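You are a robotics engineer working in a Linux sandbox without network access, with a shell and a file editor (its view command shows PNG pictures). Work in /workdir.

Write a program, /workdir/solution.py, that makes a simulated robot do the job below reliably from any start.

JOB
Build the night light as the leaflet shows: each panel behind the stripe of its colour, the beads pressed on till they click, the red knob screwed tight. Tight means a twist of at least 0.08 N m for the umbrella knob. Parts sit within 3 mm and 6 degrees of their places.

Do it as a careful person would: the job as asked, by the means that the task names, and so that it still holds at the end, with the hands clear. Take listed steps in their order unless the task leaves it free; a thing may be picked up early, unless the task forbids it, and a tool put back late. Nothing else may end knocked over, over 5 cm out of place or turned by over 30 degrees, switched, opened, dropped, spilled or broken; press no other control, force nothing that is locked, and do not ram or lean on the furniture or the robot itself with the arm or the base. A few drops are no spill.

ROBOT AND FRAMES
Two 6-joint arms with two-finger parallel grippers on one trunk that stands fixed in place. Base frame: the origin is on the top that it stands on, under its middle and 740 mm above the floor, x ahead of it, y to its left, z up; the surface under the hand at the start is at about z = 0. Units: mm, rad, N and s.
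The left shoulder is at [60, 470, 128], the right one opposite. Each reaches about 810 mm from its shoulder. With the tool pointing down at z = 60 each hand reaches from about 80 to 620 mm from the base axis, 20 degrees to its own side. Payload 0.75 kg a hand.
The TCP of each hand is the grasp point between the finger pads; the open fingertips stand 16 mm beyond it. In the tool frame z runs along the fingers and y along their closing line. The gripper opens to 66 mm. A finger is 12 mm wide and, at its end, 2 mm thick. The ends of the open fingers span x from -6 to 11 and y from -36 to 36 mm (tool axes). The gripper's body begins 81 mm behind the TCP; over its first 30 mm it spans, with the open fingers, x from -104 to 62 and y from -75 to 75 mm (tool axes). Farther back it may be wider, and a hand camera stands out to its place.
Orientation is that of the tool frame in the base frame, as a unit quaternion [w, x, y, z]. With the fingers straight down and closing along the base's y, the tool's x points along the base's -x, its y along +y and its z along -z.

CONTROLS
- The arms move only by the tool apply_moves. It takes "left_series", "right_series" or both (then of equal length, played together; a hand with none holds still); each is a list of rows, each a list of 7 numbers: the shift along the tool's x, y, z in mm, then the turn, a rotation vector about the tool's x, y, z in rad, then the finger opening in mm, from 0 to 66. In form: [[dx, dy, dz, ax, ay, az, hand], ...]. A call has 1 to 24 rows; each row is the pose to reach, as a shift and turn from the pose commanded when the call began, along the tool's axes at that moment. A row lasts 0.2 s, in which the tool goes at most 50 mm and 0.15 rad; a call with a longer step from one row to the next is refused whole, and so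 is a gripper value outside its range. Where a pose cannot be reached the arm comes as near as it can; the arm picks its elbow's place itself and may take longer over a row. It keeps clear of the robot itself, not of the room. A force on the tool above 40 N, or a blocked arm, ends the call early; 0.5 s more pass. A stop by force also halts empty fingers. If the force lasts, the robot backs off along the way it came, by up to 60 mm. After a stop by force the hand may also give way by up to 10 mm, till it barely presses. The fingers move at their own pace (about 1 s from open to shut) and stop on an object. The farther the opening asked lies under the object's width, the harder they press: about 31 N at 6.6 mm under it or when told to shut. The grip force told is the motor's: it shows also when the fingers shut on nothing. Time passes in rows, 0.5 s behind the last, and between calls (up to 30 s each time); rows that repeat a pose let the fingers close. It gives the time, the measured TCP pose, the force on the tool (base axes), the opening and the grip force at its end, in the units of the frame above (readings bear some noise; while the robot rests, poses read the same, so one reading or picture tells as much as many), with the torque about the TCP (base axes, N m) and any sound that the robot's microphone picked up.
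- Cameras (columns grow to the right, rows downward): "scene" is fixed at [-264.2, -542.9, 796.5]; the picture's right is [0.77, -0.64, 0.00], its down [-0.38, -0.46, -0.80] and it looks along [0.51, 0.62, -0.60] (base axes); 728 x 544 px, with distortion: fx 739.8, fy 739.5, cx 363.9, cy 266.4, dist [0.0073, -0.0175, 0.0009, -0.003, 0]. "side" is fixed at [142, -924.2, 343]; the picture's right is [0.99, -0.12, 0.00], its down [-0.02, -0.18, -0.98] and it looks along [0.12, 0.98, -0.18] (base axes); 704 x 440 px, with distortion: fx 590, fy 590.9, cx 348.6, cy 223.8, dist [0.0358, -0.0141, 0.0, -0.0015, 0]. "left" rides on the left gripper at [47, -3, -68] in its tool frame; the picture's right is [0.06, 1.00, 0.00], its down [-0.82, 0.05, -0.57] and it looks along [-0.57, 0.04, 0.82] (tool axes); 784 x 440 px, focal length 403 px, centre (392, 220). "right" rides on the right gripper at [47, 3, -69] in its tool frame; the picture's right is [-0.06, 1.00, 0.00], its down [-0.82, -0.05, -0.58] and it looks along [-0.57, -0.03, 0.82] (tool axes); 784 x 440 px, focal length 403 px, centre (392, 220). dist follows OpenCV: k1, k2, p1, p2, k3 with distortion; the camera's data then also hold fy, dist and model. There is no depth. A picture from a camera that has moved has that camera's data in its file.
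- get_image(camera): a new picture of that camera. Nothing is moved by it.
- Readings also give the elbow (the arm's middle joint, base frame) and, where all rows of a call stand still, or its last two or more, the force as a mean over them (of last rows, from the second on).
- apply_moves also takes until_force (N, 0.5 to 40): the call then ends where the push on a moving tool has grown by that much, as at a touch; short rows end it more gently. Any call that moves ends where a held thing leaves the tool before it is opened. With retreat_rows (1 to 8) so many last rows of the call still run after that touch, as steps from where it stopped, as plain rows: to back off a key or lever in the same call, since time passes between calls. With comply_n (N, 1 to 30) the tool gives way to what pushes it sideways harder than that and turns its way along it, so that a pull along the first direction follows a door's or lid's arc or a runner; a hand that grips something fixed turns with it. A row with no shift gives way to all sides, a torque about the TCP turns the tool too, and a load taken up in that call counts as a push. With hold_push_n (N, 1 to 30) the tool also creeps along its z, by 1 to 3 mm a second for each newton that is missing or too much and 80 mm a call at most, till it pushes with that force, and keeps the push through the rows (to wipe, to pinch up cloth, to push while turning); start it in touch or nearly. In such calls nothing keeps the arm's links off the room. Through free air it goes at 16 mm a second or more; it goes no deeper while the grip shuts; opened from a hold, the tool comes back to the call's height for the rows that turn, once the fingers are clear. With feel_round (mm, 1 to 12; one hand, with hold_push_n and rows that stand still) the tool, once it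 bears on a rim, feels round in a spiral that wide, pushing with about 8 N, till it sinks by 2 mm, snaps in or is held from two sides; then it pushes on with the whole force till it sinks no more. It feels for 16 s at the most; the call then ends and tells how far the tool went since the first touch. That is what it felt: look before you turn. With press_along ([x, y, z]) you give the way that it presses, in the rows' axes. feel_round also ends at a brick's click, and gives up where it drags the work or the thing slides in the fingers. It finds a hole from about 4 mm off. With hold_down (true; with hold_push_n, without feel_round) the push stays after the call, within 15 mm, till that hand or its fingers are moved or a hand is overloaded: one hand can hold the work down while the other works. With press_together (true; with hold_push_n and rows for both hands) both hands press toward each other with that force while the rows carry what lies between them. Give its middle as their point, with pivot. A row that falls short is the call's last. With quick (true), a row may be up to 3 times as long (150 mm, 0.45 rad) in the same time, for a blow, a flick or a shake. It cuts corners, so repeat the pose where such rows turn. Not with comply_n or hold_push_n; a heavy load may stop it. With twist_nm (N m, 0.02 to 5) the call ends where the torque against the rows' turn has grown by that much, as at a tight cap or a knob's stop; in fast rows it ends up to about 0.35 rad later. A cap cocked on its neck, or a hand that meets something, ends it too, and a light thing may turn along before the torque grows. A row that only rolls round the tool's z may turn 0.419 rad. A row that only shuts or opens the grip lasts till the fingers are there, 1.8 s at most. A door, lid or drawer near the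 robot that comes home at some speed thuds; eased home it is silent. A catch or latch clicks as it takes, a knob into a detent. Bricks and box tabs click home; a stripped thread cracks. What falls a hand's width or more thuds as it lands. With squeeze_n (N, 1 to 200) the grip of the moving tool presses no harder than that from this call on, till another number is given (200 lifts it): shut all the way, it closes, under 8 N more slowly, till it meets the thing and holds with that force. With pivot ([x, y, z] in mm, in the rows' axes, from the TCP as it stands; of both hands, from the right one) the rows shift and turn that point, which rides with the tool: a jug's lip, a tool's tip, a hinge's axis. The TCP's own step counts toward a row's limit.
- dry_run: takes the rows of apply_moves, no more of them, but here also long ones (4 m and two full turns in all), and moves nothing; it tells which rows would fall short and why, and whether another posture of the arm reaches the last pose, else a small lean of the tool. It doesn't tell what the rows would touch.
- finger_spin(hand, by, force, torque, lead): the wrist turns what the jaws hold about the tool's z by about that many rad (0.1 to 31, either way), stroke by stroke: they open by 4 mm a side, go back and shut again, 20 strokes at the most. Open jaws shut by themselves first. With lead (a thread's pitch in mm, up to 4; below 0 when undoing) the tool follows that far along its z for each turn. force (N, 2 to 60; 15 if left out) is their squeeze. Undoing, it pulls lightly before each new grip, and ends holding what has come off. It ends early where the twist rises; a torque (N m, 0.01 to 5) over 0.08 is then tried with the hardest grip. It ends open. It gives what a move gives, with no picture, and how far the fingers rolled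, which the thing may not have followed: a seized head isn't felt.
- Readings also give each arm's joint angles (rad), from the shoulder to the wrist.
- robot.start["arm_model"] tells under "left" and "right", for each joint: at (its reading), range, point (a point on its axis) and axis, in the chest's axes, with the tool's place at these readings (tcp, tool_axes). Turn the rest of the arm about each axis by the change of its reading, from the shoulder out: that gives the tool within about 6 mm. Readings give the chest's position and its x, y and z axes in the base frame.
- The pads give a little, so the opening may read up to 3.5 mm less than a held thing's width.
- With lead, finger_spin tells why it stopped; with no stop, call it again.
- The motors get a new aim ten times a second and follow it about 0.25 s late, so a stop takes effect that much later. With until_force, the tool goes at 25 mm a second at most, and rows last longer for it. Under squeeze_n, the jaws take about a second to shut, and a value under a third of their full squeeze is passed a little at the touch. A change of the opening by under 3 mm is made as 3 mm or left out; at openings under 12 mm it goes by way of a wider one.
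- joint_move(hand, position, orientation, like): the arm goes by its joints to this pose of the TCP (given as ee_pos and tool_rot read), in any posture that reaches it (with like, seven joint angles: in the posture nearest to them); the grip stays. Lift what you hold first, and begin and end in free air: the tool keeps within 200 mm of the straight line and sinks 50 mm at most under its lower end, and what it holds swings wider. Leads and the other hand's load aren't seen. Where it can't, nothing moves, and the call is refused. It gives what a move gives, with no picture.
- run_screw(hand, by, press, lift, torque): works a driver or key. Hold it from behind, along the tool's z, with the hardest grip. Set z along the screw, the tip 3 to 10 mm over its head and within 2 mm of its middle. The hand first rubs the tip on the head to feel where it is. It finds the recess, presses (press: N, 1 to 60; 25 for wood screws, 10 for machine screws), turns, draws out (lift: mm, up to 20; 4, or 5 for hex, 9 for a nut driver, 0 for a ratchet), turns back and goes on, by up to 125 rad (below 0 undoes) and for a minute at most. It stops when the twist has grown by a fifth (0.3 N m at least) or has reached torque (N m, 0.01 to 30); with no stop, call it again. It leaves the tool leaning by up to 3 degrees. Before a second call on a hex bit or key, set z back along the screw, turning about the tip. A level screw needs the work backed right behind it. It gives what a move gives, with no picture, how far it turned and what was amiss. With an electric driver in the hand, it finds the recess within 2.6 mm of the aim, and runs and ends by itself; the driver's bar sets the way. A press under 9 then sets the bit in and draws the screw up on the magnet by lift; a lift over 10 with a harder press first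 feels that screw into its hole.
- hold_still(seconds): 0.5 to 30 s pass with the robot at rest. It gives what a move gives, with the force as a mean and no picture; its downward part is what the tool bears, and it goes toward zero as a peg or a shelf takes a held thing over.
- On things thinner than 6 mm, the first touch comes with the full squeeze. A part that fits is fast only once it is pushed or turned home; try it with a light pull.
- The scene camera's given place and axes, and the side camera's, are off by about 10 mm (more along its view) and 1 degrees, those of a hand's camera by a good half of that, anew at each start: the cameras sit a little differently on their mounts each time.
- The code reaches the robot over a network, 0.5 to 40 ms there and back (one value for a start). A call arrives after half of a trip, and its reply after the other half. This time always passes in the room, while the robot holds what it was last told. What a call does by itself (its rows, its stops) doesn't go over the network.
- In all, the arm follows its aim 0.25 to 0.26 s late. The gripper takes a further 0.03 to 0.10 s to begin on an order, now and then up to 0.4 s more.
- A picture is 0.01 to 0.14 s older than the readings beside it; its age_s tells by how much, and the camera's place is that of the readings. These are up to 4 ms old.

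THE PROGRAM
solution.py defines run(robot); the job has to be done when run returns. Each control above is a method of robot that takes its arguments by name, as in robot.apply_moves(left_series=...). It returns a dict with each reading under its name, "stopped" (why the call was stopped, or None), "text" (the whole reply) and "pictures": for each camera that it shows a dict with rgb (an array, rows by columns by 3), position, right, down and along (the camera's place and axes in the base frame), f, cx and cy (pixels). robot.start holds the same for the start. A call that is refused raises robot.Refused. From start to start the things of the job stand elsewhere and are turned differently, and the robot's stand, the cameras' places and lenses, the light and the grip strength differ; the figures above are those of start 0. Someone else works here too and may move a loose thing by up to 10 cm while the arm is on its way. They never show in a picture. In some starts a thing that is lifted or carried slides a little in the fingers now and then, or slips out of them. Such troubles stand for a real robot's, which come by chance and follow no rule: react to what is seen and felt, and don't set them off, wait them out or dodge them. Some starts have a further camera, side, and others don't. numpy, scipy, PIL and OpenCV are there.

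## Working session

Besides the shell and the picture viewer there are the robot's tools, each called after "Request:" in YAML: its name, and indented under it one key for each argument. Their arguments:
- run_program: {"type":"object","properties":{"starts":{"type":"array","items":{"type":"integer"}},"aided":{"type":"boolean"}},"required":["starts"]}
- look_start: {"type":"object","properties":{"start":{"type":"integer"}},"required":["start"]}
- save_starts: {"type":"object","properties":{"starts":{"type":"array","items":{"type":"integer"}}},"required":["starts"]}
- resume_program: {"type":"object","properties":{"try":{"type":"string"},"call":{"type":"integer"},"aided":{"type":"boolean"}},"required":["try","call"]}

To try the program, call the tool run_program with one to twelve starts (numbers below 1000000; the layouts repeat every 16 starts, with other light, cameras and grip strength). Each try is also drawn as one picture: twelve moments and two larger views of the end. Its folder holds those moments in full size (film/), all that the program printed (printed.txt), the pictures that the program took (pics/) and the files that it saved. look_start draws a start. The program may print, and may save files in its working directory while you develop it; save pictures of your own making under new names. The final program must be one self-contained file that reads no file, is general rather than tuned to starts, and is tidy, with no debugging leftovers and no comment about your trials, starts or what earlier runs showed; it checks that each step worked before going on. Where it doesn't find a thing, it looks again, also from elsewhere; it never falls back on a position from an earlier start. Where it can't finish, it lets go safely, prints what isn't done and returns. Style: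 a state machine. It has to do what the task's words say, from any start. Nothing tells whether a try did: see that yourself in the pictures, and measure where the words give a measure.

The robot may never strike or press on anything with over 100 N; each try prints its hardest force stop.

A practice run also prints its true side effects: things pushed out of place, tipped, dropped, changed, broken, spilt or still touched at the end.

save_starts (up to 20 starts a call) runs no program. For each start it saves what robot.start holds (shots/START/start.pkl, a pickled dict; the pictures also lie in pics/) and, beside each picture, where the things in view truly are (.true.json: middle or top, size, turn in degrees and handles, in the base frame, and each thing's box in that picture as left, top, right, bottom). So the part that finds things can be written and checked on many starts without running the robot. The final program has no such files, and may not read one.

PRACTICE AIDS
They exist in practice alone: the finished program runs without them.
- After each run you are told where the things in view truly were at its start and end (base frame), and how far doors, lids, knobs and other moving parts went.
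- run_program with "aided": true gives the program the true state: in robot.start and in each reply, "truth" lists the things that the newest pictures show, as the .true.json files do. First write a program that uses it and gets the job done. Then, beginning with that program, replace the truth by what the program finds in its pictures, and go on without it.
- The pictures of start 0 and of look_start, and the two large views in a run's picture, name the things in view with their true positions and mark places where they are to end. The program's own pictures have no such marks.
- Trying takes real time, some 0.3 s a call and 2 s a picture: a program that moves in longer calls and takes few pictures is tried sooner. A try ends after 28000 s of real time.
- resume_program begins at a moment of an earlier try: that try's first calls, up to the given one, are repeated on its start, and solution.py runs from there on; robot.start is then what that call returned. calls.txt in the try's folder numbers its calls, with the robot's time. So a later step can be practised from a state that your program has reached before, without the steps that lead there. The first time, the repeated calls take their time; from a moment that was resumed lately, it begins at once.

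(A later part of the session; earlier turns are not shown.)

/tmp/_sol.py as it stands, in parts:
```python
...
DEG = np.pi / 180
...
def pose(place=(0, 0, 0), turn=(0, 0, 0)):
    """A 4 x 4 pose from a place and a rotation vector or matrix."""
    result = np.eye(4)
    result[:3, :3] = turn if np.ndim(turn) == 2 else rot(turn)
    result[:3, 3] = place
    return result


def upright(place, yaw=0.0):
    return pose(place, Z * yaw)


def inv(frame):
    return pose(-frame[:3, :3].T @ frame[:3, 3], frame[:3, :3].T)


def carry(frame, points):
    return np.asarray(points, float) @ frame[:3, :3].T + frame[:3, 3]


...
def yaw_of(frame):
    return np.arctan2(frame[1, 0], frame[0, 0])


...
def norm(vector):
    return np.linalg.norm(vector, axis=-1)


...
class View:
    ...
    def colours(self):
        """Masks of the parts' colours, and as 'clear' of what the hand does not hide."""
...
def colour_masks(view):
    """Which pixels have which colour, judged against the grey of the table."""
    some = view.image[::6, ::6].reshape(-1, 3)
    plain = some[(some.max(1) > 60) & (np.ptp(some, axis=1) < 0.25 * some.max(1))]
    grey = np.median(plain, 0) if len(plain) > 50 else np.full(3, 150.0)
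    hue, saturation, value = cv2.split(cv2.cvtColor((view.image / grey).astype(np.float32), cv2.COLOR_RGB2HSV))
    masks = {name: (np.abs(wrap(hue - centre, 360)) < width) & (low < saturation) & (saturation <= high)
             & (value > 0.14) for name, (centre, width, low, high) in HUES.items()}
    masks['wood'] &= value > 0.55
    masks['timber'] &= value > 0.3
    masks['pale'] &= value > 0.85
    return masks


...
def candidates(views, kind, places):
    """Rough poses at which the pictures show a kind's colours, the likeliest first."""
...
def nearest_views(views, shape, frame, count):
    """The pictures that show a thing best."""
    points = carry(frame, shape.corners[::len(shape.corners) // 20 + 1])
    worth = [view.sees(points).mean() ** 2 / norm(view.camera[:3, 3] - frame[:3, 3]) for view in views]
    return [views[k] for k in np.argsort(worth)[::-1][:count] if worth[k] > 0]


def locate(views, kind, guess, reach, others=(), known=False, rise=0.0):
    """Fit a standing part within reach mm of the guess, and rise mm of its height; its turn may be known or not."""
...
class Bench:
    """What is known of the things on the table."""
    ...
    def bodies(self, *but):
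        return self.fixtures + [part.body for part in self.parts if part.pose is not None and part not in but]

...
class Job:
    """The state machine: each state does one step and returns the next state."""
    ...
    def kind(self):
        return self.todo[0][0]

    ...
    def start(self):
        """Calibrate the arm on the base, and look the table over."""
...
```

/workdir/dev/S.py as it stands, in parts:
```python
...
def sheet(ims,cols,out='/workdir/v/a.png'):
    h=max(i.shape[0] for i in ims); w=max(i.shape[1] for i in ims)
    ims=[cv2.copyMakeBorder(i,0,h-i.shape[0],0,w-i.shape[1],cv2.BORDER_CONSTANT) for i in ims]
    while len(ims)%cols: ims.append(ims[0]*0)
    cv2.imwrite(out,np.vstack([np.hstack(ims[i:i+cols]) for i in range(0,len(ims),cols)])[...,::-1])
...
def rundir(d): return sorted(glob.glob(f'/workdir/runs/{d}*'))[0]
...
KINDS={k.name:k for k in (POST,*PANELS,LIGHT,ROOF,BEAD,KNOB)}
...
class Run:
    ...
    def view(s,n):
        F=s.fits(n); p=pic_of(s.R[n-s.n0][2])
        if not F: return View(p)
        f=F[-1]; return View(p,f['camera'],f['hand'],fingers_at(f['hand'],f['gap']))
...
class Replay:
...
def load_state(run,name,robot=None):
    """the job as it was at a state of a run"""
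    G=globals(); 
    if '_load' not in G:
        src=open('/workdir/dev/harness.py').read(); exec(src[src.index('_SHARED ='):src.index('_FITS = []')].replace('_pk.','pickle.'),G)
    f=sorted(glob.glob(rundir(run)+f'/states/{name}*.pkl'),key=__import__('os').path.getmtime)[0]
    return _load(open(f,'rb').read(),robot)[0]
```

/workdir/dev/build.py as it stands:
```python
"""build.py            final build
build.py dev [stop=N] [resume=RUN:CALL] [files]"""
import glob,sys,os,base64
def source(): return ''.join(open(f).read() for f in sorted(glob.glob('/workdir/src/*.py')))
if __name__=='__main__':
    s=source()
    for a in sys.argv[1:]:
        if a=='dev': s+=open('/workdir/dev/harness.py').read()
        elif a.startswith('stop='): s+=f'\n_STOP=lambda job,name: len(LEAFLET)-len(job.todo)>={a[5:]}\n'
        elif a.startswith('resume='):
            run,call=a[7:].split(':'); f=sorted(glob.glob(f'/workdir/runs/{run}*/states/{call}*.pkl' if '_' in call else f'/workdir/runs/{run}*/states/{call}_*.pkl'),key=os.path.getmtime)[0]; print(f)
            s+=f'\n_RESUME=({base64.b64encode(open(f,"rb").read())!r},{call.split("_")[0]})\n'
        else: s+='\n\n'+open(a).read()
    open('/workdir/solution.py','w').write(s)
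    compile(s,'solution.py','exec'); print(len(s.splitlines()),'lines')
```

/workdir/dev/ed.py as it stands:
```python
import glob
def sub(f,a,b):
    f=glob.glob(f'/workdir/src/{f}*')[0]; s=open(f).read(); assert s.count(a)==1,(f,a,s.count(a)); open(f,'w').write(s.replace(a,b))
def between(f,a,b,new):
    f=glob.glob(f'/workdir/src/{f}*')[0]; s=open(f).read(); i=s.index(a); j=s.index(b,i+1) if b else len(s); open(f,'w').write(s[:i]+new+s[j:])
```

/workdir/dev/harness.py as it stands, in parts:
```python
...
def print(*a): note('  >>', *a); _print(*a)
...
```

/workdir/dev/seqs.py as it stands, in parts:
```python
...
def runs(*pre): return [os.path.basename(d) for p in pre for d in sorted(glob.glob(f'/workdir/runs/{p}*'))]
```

```bash
cd /workdir/dev; export OMP_NUM_THREADS=1 OPENBLAS_NUM_THREADS=1; cat ../src/55_setup.py | sed -n 1,80p; cat > t62.py <<'EOF'
from S import *
import S
name=sys.argv[1]; kind=KINDS[sys.argv[2]]
job=Job(Replay(name)); keep={}
plain=Bench.discover
def disc(self,views,k,near=None):
    if k is kind:
        keep['views']=list(views); places=self.places; places = places[np.abs(carry(inv(self.plate), np.c_[places, places[:, 0]])[:, :2]).max(1) > 70]
        for g,w in itertools.islice(candidates(views,k,places),6):
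            f=locate(views,k,g,10,self.bodies()); print(g[:3,3],yaw_of(g)/DEG,w,f.pose[:3,3],f.share,f.count)
    plain(self,views,k,near)
Bench.discover=disc
job.start()
V=nearest_views(keep['views'],kind.shape,upright(eval(sys.argv[3])),6)
ims=[]
for v in V: ims+=[v.image.astype('u1'),np.dstack([v.colours[kind.signs[0][1]]]*3)]
sheet([cv2.resize(i,None,fx=.55,fy=.55) for i in ims],4)
EOF
python3 t62.py 033_start97 roof "(386,-17,0)"
```

```text
# ------------------------------------------------------------------- setup

# Poses from which the table is looked over: radius, bearing, height, outward lean, spin (mm, degrees).
LOOKOUTS = [(270, -31, 250, 0, -49), (380, -20, 220, -20, -150), (380, -65, 280, -20, -150), (460, -65, 280, 0, -45),
            (460, -65, 240, -10, 30), (460, -50, 260, 0, 120), (300, -80, 280, 0, 150), (300, -70, 230, 0, -165),
            (320, -30, 220, 0, 30), (330, -55, 240, 0, -100)]
# Views of the base that move every joint: yaw, two tilts (degrees) and distance.
TOUR = [(-150, -25, 20, 230), (-150, 25, 0, 270), (-120, 25, -20, 330), (-30, -25, -20, 330), (30, -25, 20, 270),
        (60, -25, -20, 330), (30, 25, -20, 270), (-30, 25, -20, 330), (-30, 25, 20, 230)]


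def lookouts(arm):
    return [arm.from_polar((radius, bearing * DEG, z, 0, lean * DEG, spin * DEG))
            for radius, bearing, z, lean, spin in LOOKOUTS]


def park(arm):
    """Take an idle arm over to its own side."""
    side = np.sign(arm.shoulder[1])
    if arm.hand[1, 3] * side < 300:
        arm.jump(hand_pose((380, 440 * side, 240)))


def calibrate(arm):
    """Find the base, and learn from views of it where the hand truly is.

    Returns the base's pose and the pictures taken.
    """
    views, sightings = [], []

    def sight(view, guess, reach):
        found = sight_plate(view, guess, reach)
        views.append(view)
        if found.share > 0.7 and found.count > 200:
            sightings.append((view, found._replace(pose=inv(view.camera) @ found.pose)))
        return upright((*found.pose[:2, 3], PLATE_TOP), yaw_of(found.pose))

    def solve(plate):
        return arm.calibration.solve([(arm.angles_at(view), found) for view, found in sightings], plate)

    for lookout in lookouts(arm):
        arm.jump(lookout)
        view = mask_dark_fingers(arm.look())
        plate = sight(view, spot_plate(view), 9)
        if sightings:
            break
    else:
        raise Trouble('the base is nowhere to be seen')
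    for yaw, roll, pitch, distance in TOUR:
        plate, _ = solve(plate)
        hand = aimed(plate[:3, 3], yaw * DEG, np.array([roll, pitch]) * DEG, distance)
        if arm.posture(hand) is not None:
            arm.move(hand)
            sight(mask_dark_fingers(arm.look()), plate, 24)
    first = arm.mounts[0]
    mount = first @ twist(np.mean([untwist(inv(first) @ mount) for mount in arm.mounts], 0))
    arm.calibration = Calibration(arm.chain, mount)
    plate, misfits = solve(plate)
    while misfits.max() > 4 and len(sightings) > 5:
        del sightings[misfits.argmax()]
        plate, misfits = solve(plate)
    if len(sightings) < 5 or misfits.max() > 4:
        raise Trouble('the views of the base do not agree')

    for view in views:
        view.camera, view.usable[:] = arm.calibration.mount, True
    fingers = fit(views[1::2], finger_outline(arm.gap), np.eye(4), [0, 0, 0, 0, 0, 0.05], reaches=(12, 8, 4, 2, 1.5))
    fingers = fit(views[1::2], finger_outline(arm.gap), fingers.pose, [1, 1, 1, 0, 0, 0.05], reaches=(3, 2, 1.5))
    arm.calibration.fingers = fingers.pose
    return plate, [arm.place_view(view, arm.angles_at(view)) for view in views]
[ 340. -248.    0.] 0.0 0.38606327708872135 [ 338.72 -236.48    0.49] 0.40404040404040403 1188
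[516. 188.   0.] 0.0 0.27126376604902713 [506.54 196.86  -0.67] 0.15296279283417547 2177
[ 260. -224.    0.] 0.0 0.23924788938385258 [ 263.68 -231.41    2.48] 0.31870967741935485 1550
```

View /workdir/v/a.png

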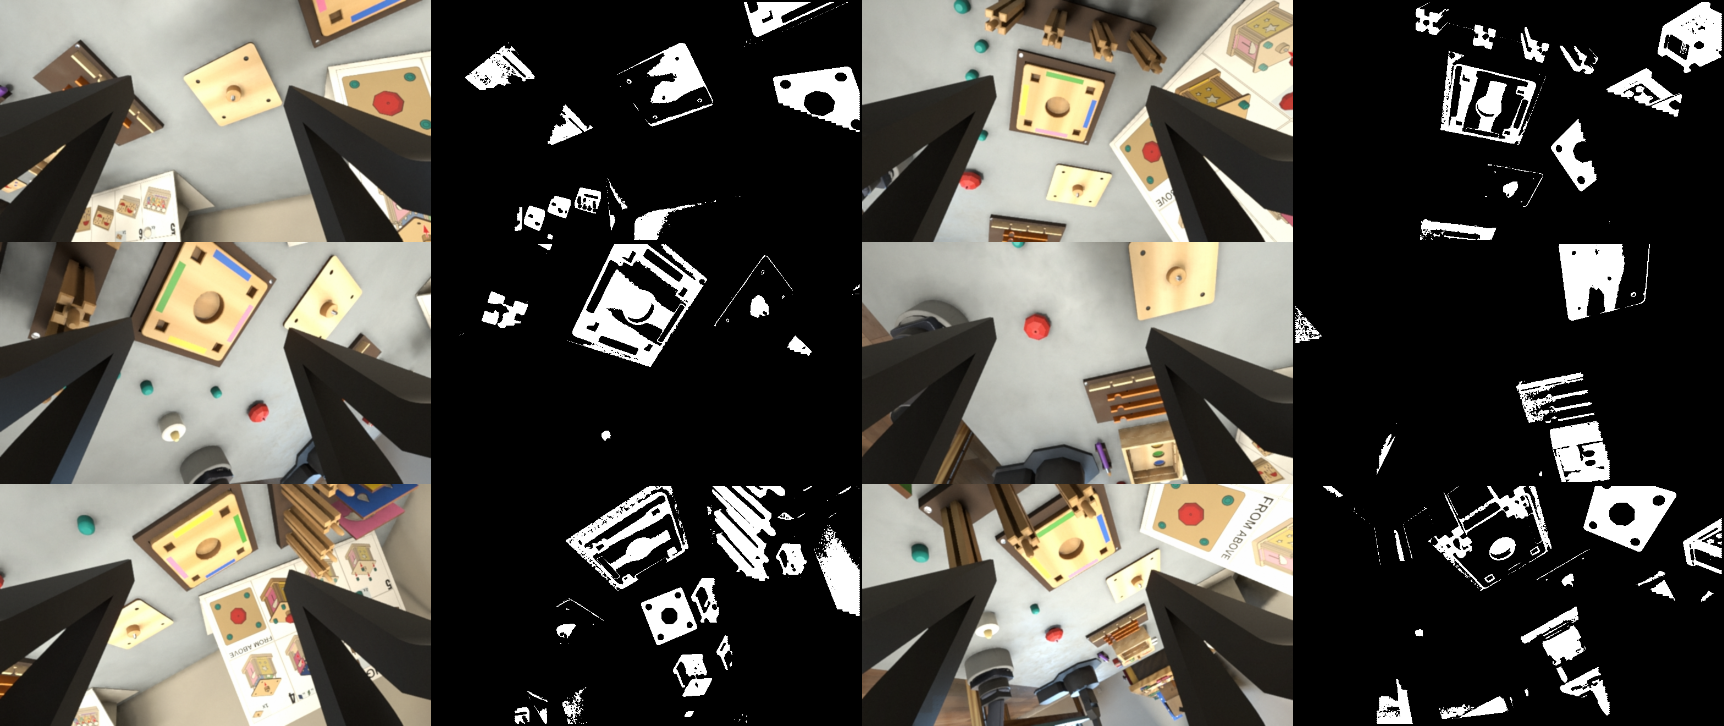

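```bash
cd /workdir/dev; export OMP_NUM_THREADS=1 OPENBLAS_NUM_THREADS=1; cat > t63.py <<'EOF'
from seqs import *
rows=[]
for name in runs('024','025','028','031','033'):
    F=sorted(glob.glob(rundir(name)+'/pics/*left.png'),key=lambda x:int(x.split('/')[-1].split('_')[0]))[1:17]; g=[]; c=[]
    for f in F:
        im=cv2.imread(f)[::6,::6,::-1].reshape(-1,3).astype('f4'); plain=im[(im.max(1)>60)&(np.ptp(im,axis=1)<.25*im.max(1))]; g.append(np.median(plain,0)); c.append((im[:,0]>250).mean())
    L=[l for l in open(rundir(name)+'/trace.txt') if l.startswith('plate')]
    rows.append((np.mean(g),name,np.mean(g,0),np.mean(c),re.findall(r"\('([\w ]+)', None",L[0])))
for r in sorted(rows): print(r[1],r[2].round(),round(r[3],3),*r[4])
EOF
python3 t63.py | awk 'NR<=5||NR>50||NF>5'
```

```text
028_start83 [134. 134. 132.] 0.0
025_start61 [133. 138. 136.] 0.0 blue panel
025_start64 [136. 139. 134.] 0.0
033_start105 [141. 137. 131.] 0.0
033_start99 [143. 137. 131.] 0.004
024_start47 [151. 150. 146.] 0.001 knob
031_start95 [156. 153. 145.] 0.018 knob
028_start79 [152. 157. 156.] 0.003 knob
025_start63 [164. 161. 151.] 0.034 knob
024_start52 [165. 160. 153.] 0.042 knob
024_start57 [170. 163. 152.] 0.057 roof
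024_start46 [165. 164. 158.] 0.031 blue panel
031_start94 [163. 166. 161.] 0.031
031_start88 [170. 168. 161.] 0.057
028_start80 [172. 169. 161.] 0.057
033_start103 [169. 170. 165.] 0.035
033_start104 [170. 172. 162.] 0.05
028_start73 [170. 171. 170.] 0.059
033_start101 [173. 172. 167.] 0.052
033_start98 [172. 174. 169.] 0.049
028_start76 [171. 177. 176.] 0.05
033_start97 [182. 182. 172.] 0.081 roof
```

```bash
cd /workdir/dev; export OMP_NUM_THREADS=1 OPENBLAS_NUM_THREADS=1; cat > e5.py <<'EOF'
from ed import *
sub('35',"""    masks['wood'] &= value > 0.55
""","""    glaring = (view.image[..., 0] > 245) & (np.abs(hue - 45) < 20) & (np.abs(saturation - 0.33) < 0.25)
    masks['wood'] = masks['wood'] & (value > 0.55) | glaring
""")
EOF
python3 e5.py; cat > t64.py <<'EOF'
# the survey, replayed with other exposure
from S import *
import S,re
plain=S.pic_of
for arg in sys.argv[1:]:
    name,gain=arg.split(':'); gain=np.array(eval(gain),float)
    S.pic_of=lambda r:{**plain(r),'rgb':np.clip(plain(r)['rgb']*gain,0,255).astype('u1')}
    job=Job(Replay(name))
    try: job.start()
    except (Trouble,ReplayEnd) as e: print(arg,'FAILED',e); continue
    ref=load_state(name,'*_choose').bench; known=[(p.kind,p.pose[:2,3]) for p in ref.parts if p.pose is not None]
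    print(arg,'missing',[p.kind.name for p in job.bench.parts if p.pose is None],'new',[(p.kind.name,p.pose[:2,3].round()) for p in job.bench.parts if p.pose is not None and not any(k is p.kind and norm(q-p.pose[:2,3])<4 for k,q in known)],flush=True)
EOF
time (python3 t64.py 033_start97:1 033_start97:1.2 024_start57:1 024_start57:1.25 028_start76:1.2 033_start98:1.25 033_start101:1.25 031_start88:1.3 > /tmp/a0 & python3 t64.py 028_start83:.75 025_start61:1 025_start61:.75 024_start46:1 025_start64:.7 033_start99:.7 024_start52:1 024_start47:1 > /tmp/a1; wait); cat /tmp/a0 /tmp/a1
```

```text
033_start97:1 missing [] new [('roof', array([387., -18.]))]
033_start97:1.2 missing ['roof'] new []
024_start57:1 missing [] new [('roof', array([372., -67.]))]
024_start57:1.25 missing ['roof'] new []
028_start76:1.2 missing [] new []
033_start98:1.25 missing ['light'] new []
033_start101:1.25 missing [] new []
031_start88:1.3 missing ['light', 'post', 'post', 'post', 'blue panel', 'pink panel', 'roof', 'bead'] new []
028_start83:.75 missing [] new []
025_start61:1 missing ['blue panel'] new []
025_start61:.75 missing ['blue panel'] new []
024_start46:1 missing ['blue panel'] new []
025_start64:.7 missing [] new []
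033_start99:.7 missing [] new []
024_start52:1 missing [] new [('knob', array([209.,   5.]))]
024_start47:1 missing [] new [('knob', array([198.,  65.]))]
real	3m6.570s
user	5m56.060s
sys	0m4.278s
```

```bash
cd /workdir/dev; export OMP_NUM_THREADS=1 OPENBLAS_NUM_THREADS=1; cat > e6.py <<'EOF'
from ed import *
sub('35',"""    glaring = (view.image[..., 0] > 245) & (np.abs(hue - 45) < 20) & (np.abs(saturation - 0.33) < 0.25)
    masks['wood'] = masks['wood'] & (value > 0.55) | glaring
""","""    red, green, blue = cv2.split(view.image)
    masks['wood'] &= value > 0.55
    masks['wood'] |= (red > 245) & (green > blue + 8) & (blue > 110)    # in bright light its hue is lost
""")
EOF
python3 e6.py; python3 t64.py 033_start97:1 033_start97:1.2 024_start57:1.25 > /tmp/a0 & python3 t62.py 025_start61 "blue panel" "(321,410,3)"; wait; cat /tmp/a0
```

```text
[312. 408.   3.] 80.0 0.5800611062354891 [312.37 416.28   2.11] 0.5410852713178295 645
[296. 372.   3.] 59.99999999999999 0.3070494636656746 [292.53 371.35   1.68] 0.28861154446177845 641
[316. 448.   3.] 90.0 0.29458648989898994 [310.62 438.25   1.45] 0.28169014084507044 639
033_start97:1 missing [] new [('roof', array([387., -18.]))]
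033_start97:1.2 missing [] new [('roof', array([387., -19.]))]
024_start57:1.25 missing [] new [('roof', array([372., -67.]))]
```

View /workdir/v/a.png

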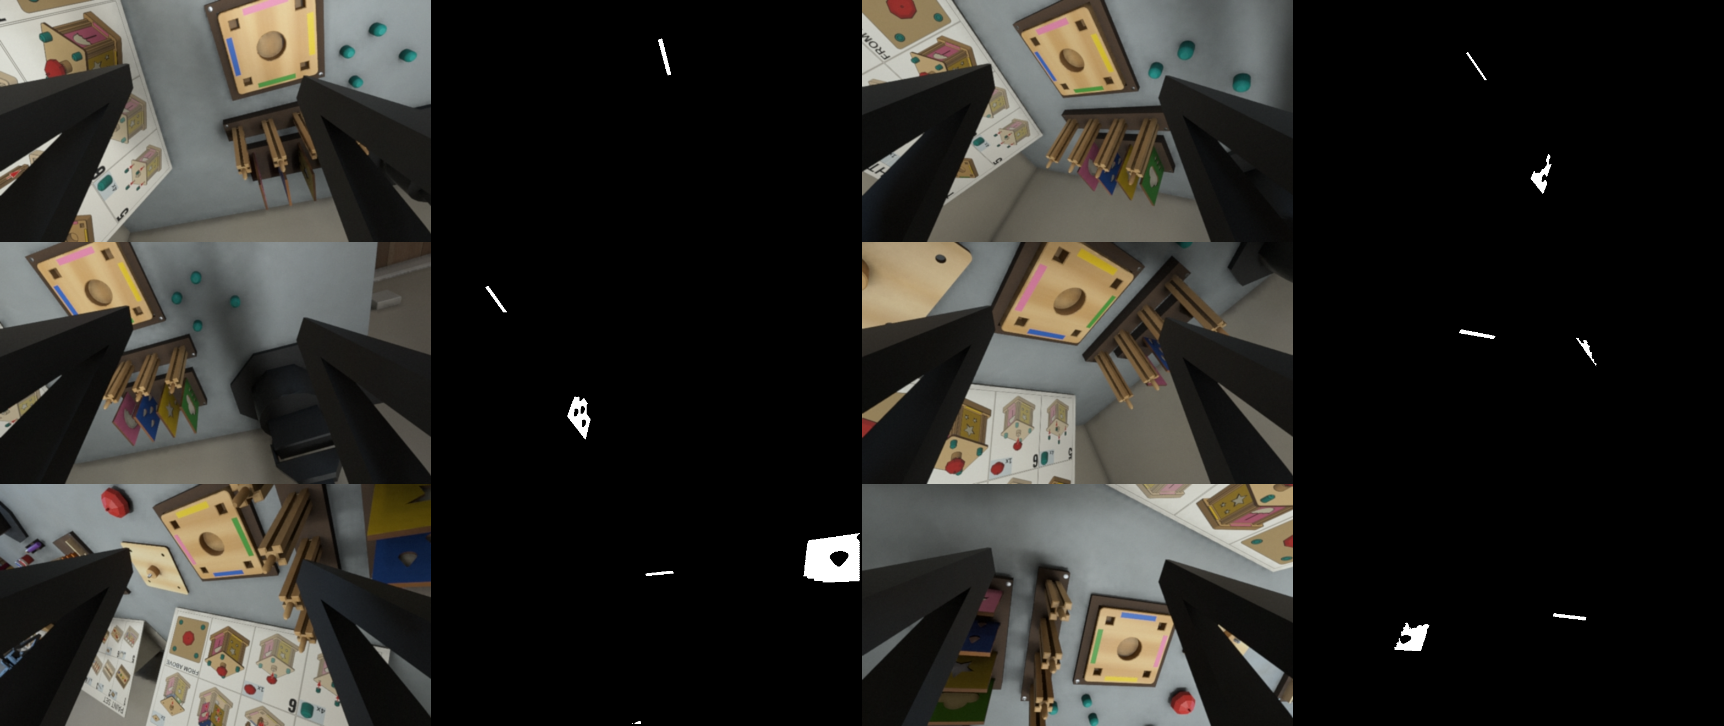

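```bash
cd /workdir && ls src dev keep && wc -l src/* && cat src/60_bench*
```

```text
dev:
P.py
S.py
__pycache__
an1.py
an10.py
an2.py
an3.py
an4.py
an5.py
an6.py
an6b.py
an7.py
an8.py
an9.py
brief.sh
build.py
cal0.pkl
cal16.pkl
cal3.pkl
cal_dev.py
e1.py
e2.py
e3.py
e4.py
e5.py
e6.py
ed.py
eng0.py
exp1.py
exp2.py
exp2b.py
exp3.py
exp4.py
exp5.py
harness.py
k1.py
k2.py
k3.py
lib0.py
mock.py
mont.py
mounts.pkl
prep.pkl
rep.py
seq.sh
seqs.py
sheet.py
show.py
slides.py
sum.sh
t1.py
t10.py
t11.py
t11b.py
t12.py
t13.py
t14.py
t15.py
t16.py
t17.py
t18.py
t19.py
t2.py
t20.py
t21.py
t22.py
t23.py
t24.py
t25.py
t26.py
t27.py
t28.py
t29.py
t3.py
t30.py
t31.py
t32.py
t33.py
t34.py
t35.py
t36.py
t37.py
t38.py
t39.py
t4.py
t40.py
t41.py
t42.py
t43.py
t44.py
t45.py
t46.py
t47.py
t48.py
t49.py
t5.py
t50.py
t50r.py
t51.py
t52.py
t53.py
t54.py
t55.py
t56.py
t57.py
t58.py
t59.py
t6.py
t60.py
t61.py
t62.py
t63.py
t64.py
t7.py
t8.py
t8b.py
t9.py
tour.py
tour2.py
tr.py
x1.py

keep:
src_024
src_025
src_028
src_031
src_033

src:
10_geometry.py
20_shapes.py
25_parts.py
30_vision.py
35_colour.py
37_finder.py
40_arm.py
45_calibration.py
47_motion.py
50_planning.py
55_setup.py
60_bench.py
70_job.py
  107 src/10_geometry.py
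  133 src/20_shapes.py
  172 src/25_parts.py
  191 src/30_vision.py
   59 src/35_colour.py
   81 src/37_finder.py
   58 src/40_arm.py
   57 src/45_calibration.py
  213 src/47_motion.py
  125 src/50_planning.py
   72 src/55_setup.py
  170 src/60_bench.py
  533 src/70_job.py
 1971 total


# ------------------------------------------------------------------- bench

@dataclasses.dataclass(eq=False)
class Part:
    """One of the things that go into the night light."""

    kind: Kind
    pose: np.ndarray = None     # None while its place is not known, or it is in the hand
    level: float = 0.0          # the height at which it rests
    slot: int = None            # which of its kind's places in the night light it has got
    last: np.ndarray = None     # where it was when it was lost from sight
    fast: bool = False          # whether it has clicked on or been screwed on, and must not be lifted

    def lose(self, place):
        self.pose, self.slot, self.fast, self.last = None, None, False, place[:3, 3]

    @property
    def body(self):
        return Body(self.kind.shape, self.pose)


# The leaflet's order: each part with the corner or side that it goes to.
LEAFLET = [(LIGHT, 0), *((POST, k) for k in range(4)), *zip(PANELS, range(4)), (ROOF, 0),
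           *((BEAD, k) for k in range(4)), (KNOB, 0)]
# Beyond this corner, from the base, stands the leaflet, whose drawings are not to be taken for parts.
LEAFLET_CORNER = (215, -130)


class Bench:
    """What is known of the things on the table."""

    def __init__(self, plate, shoulder):
        self.plate = plate
        self.parts = [Part(kind) for kind, _ in LEAFLET]
        self.fixtures = [Body(TRUNK, np.eye(4)), Body(ARM_FOOT, upright((*shoulder[:2], 0))), Body(JIG, plate)]
        self.vacant = []            # kinds and the poses from which they were taken
        places = grid(np.arange(0, 760, 4), np.arange(-300, 800, 4))
        leaflet = (places - plate[:2, 3] > LEAFLET_CORNER).all(1)
        self.places = places[(norm(places - shoulder[:2]) < 790) & ~leaflet]

    def bodies(self, *but):
        return self.fixtures + [part.body for part in self.parts if part.pose is not None and part not in but]

    def waiting(self, kind):
        return [part for part in self.parts if part.kind is kind and part.slot is None]

    def fitted(self, kind, slot=0):
        return next(part for part in self.parts if part.kind is kind and part.slot == slot % 4)

    def discover(self, views, kind, near=None):
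        """Give places to the waiting parts of a kind that have none."""
        lost = [part for part in self.waiting(kind) if part.pose is None]
        places = self.places if near is None else self.places[norm(self.places - near[:2]) < 170]
        places = places[np.abs(carry(inv(self.plate), np.c_[places, places[:, 0]])[:, :2]).max(1) > 70]
        for guess, _ in itertools.islice(candidates(views, kind, places), 2 * len(lost) + 4) if lost else ():
            taken = [part.pose[:2, 3] for part in self.parts if part.pose is not None]
            if taken and norm(np.array(taken) - guess[:2, 3]).min() < 13:
                continue
            found = locate(views, kind, guess, 10, self.bodies())
            if found.share > 0.55 and found.count > 25:
                part = lost.pop()
                part.pose, part.level = found.pose, kind.rest
                if kind.rack:
                    self.fixtures.append(Body(kind.rack, found.pose))
                if not lost:
                    return

    def vacate(self, part):
        if part.level == part.kind.rest:
            self.vacant.append((part.kind, upright(part.pose[:3, 3], yaw_of(part.pose))))
        part.lose(part.pose)

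    def free_places(self, kind):
        """Where a part of this kind may be stood: in its rack, or where a loose part was taken from."""
        return [place for other, place in self.vacant if other.rack is kind.rack]

    def hints(self, kind):
        """Places near which to look first for a part that has none."""
        racks = [frame[:3, 3] for shape, frame in self.fixtures if shape is kind.rack]
        lasts = [part.last for part in self.waiting(kind) if part.last is not None]
        return lasts + [np.mean(racks, 0)] if racks else lasts

    def follow(self, view):
        """Note which loose parts this picture shows to be gone from their places, and which lost ones it shows."""
        for part in self.parts:
            if part.slot is None and part.pose is not None and not part.kind.rack:
                points, colour, _ = part.kind.signs[0]
                points = carry(part.pose, points)
                points = points[view.sees(points, self.bodies(part))]
                if len(points) > 3 and view.sample(view.colours[colour], view.project(points[None])).mean() < 60:
                    part.lose(part.pose)
        for kind in (LIGHT, ROOF, KNOB, BEAD):
            self.discover([view], kind, view.hand[:3, 3])

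    def anchors(self, kind, slot):
        """The fitted parts that hold this one; none if the base does."""
        if kind in PANELS:
            return [self.fitted(POST, slot - 1), self.fitted(POST, slot)]
        if kind is ROOF:
            return [self.fitted(POST, k) for k in range(4)]
        return [self.fitted(ROOF)] if kind in (BEAD, KNOB) else []

    def seat(self, kind, slot):
        """The pose in which a part is to end."""
        side, anchors = self.plate @ upright((0, 0, 0), slot * QUARTER), self.anchors(kind, slot)
        if kind is LIGHT:
            return shifted(side, -Z * POCKET_DEPTH)
        if kind is POST:
            return side @ pose((CORNER, CORNER, 0))
        if kind is KNOB:
            return upright(carry(anchors[0].pose, Z * BOSS_TOP))
        if kind is BEAD:
            turn = QUARTER * round((yaw_of(side) - yaw_of(anchors[0].pose)) / QUARTER)
            return upright(carry(anchors[0].pose, rot(Z * turn) @ (CORNER, CORNER, ROOF_THICKNESS)))
        tops = np.array([carry(post.pose, Z * POST_TOP) for post in anchors])
        if kind is ROOF:
            yaw = np.angle(np.sum((tops[:, 0] + 1j * tops[:, 1]) * np.exp(-1j * (np.arange(4) + 0.5) * QUARTER)))
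            return upright(tops.mean(0), yaw)
        along = tops[1] - tops[0]
        return upright(tops.mean(0) - Z * POST_TOP, np.arctan2(along[1], along[0]))

    def review(self, view, kind, slot, load=()):
        """Bring all that is built up to date from what holds a part, if enough of that shows."""
        anchors = self.anchors(kind, slot)
        if kind in (BEAD, KNOB):
            frame, level, shape = anchors[0].pose, PLATE_TOP + ROOF.level, ROOF.shape
        else:
            frame, level = self.plate, PLATE_TOP
            shape = joined([Body(PLATE, np.eye(4))] + [Body(POST.shape, inv(frame) @ post.pose) for post in anchors])
        others = [*self.bodies(*anchors), *load]
        start = upright((*frame[:2, 3], level), yaw_of(frame))

        def within(reach):
            guess = search([view], shape, start, twist_grid(x=(reach, 0.8), y=(reach, 0.8)), 1.5, others)
            return fit([view], shape, guess, [1.5, 1.5, 0.8, 0.004, 0.004, 0.006], others, (5, 3, 2, 1.5))

        found = within(0)
        if found.share < 0.9 and (aside := within(2.4)).share > found.share + 0.05:
            found = aside
        if found.share < 0.55 and (far := within(16)).share > 0.75:
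            found = far
        if found.share < 0.55 or found.count < 30:
            return
        change = twist(untwist(found.pose @ inv(frame)))
        self.plate = change @ self.plate
        for part in self.parts:
            if part.slot is not None:
                part.pose = change @ part.pose

    def splayed(self, view, panel):
        """Whether a panel has missed a groove and wedged its two posts apart."""
        tops = []
        for post in self.anchors(panel.kind, panel.slot):
            others = self.bodies(post)
            start = search([view], POST.shape, post.pose, twist_grid(rx=(0.16, 0.008), ry=(0.16, 0.008)), 1.5, others)
            found = fit([view], POST.shape, start, [0.7, 0.7, 0.5, 0.03, 0.03, 0.02], others, (5, 3, 2, 1.5))
            tops.append(carry(found.pose if found.share > 0.65 and found.count > 80 else post.pose, Z * POST_TOP))
        return norm(tops[1] - tops[0]) > 2 * CORNER + 4

    def refit(self, views, part):
        """Bring the pose of a standing part up to date; returns the share of its edges that showed."""
        leans = lean_of(part.pose) > 2 * DEG
        start = part.pose if leans else upright((*part.pose[:2, 3], part.level), yaw_of(part.pose))
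        spread = [1.2, 1.2, 0.7, 0.004, 0.004, 0.02 * bool(part.kind.period)]
        found = fit(views, part.kind.shape, start, spread, self.bodies(part), (8, 4, 2.5, 1.5))
        if found.share > 0.45 and found.count > 25:
            part.pose = found.pose
        return found.share
```

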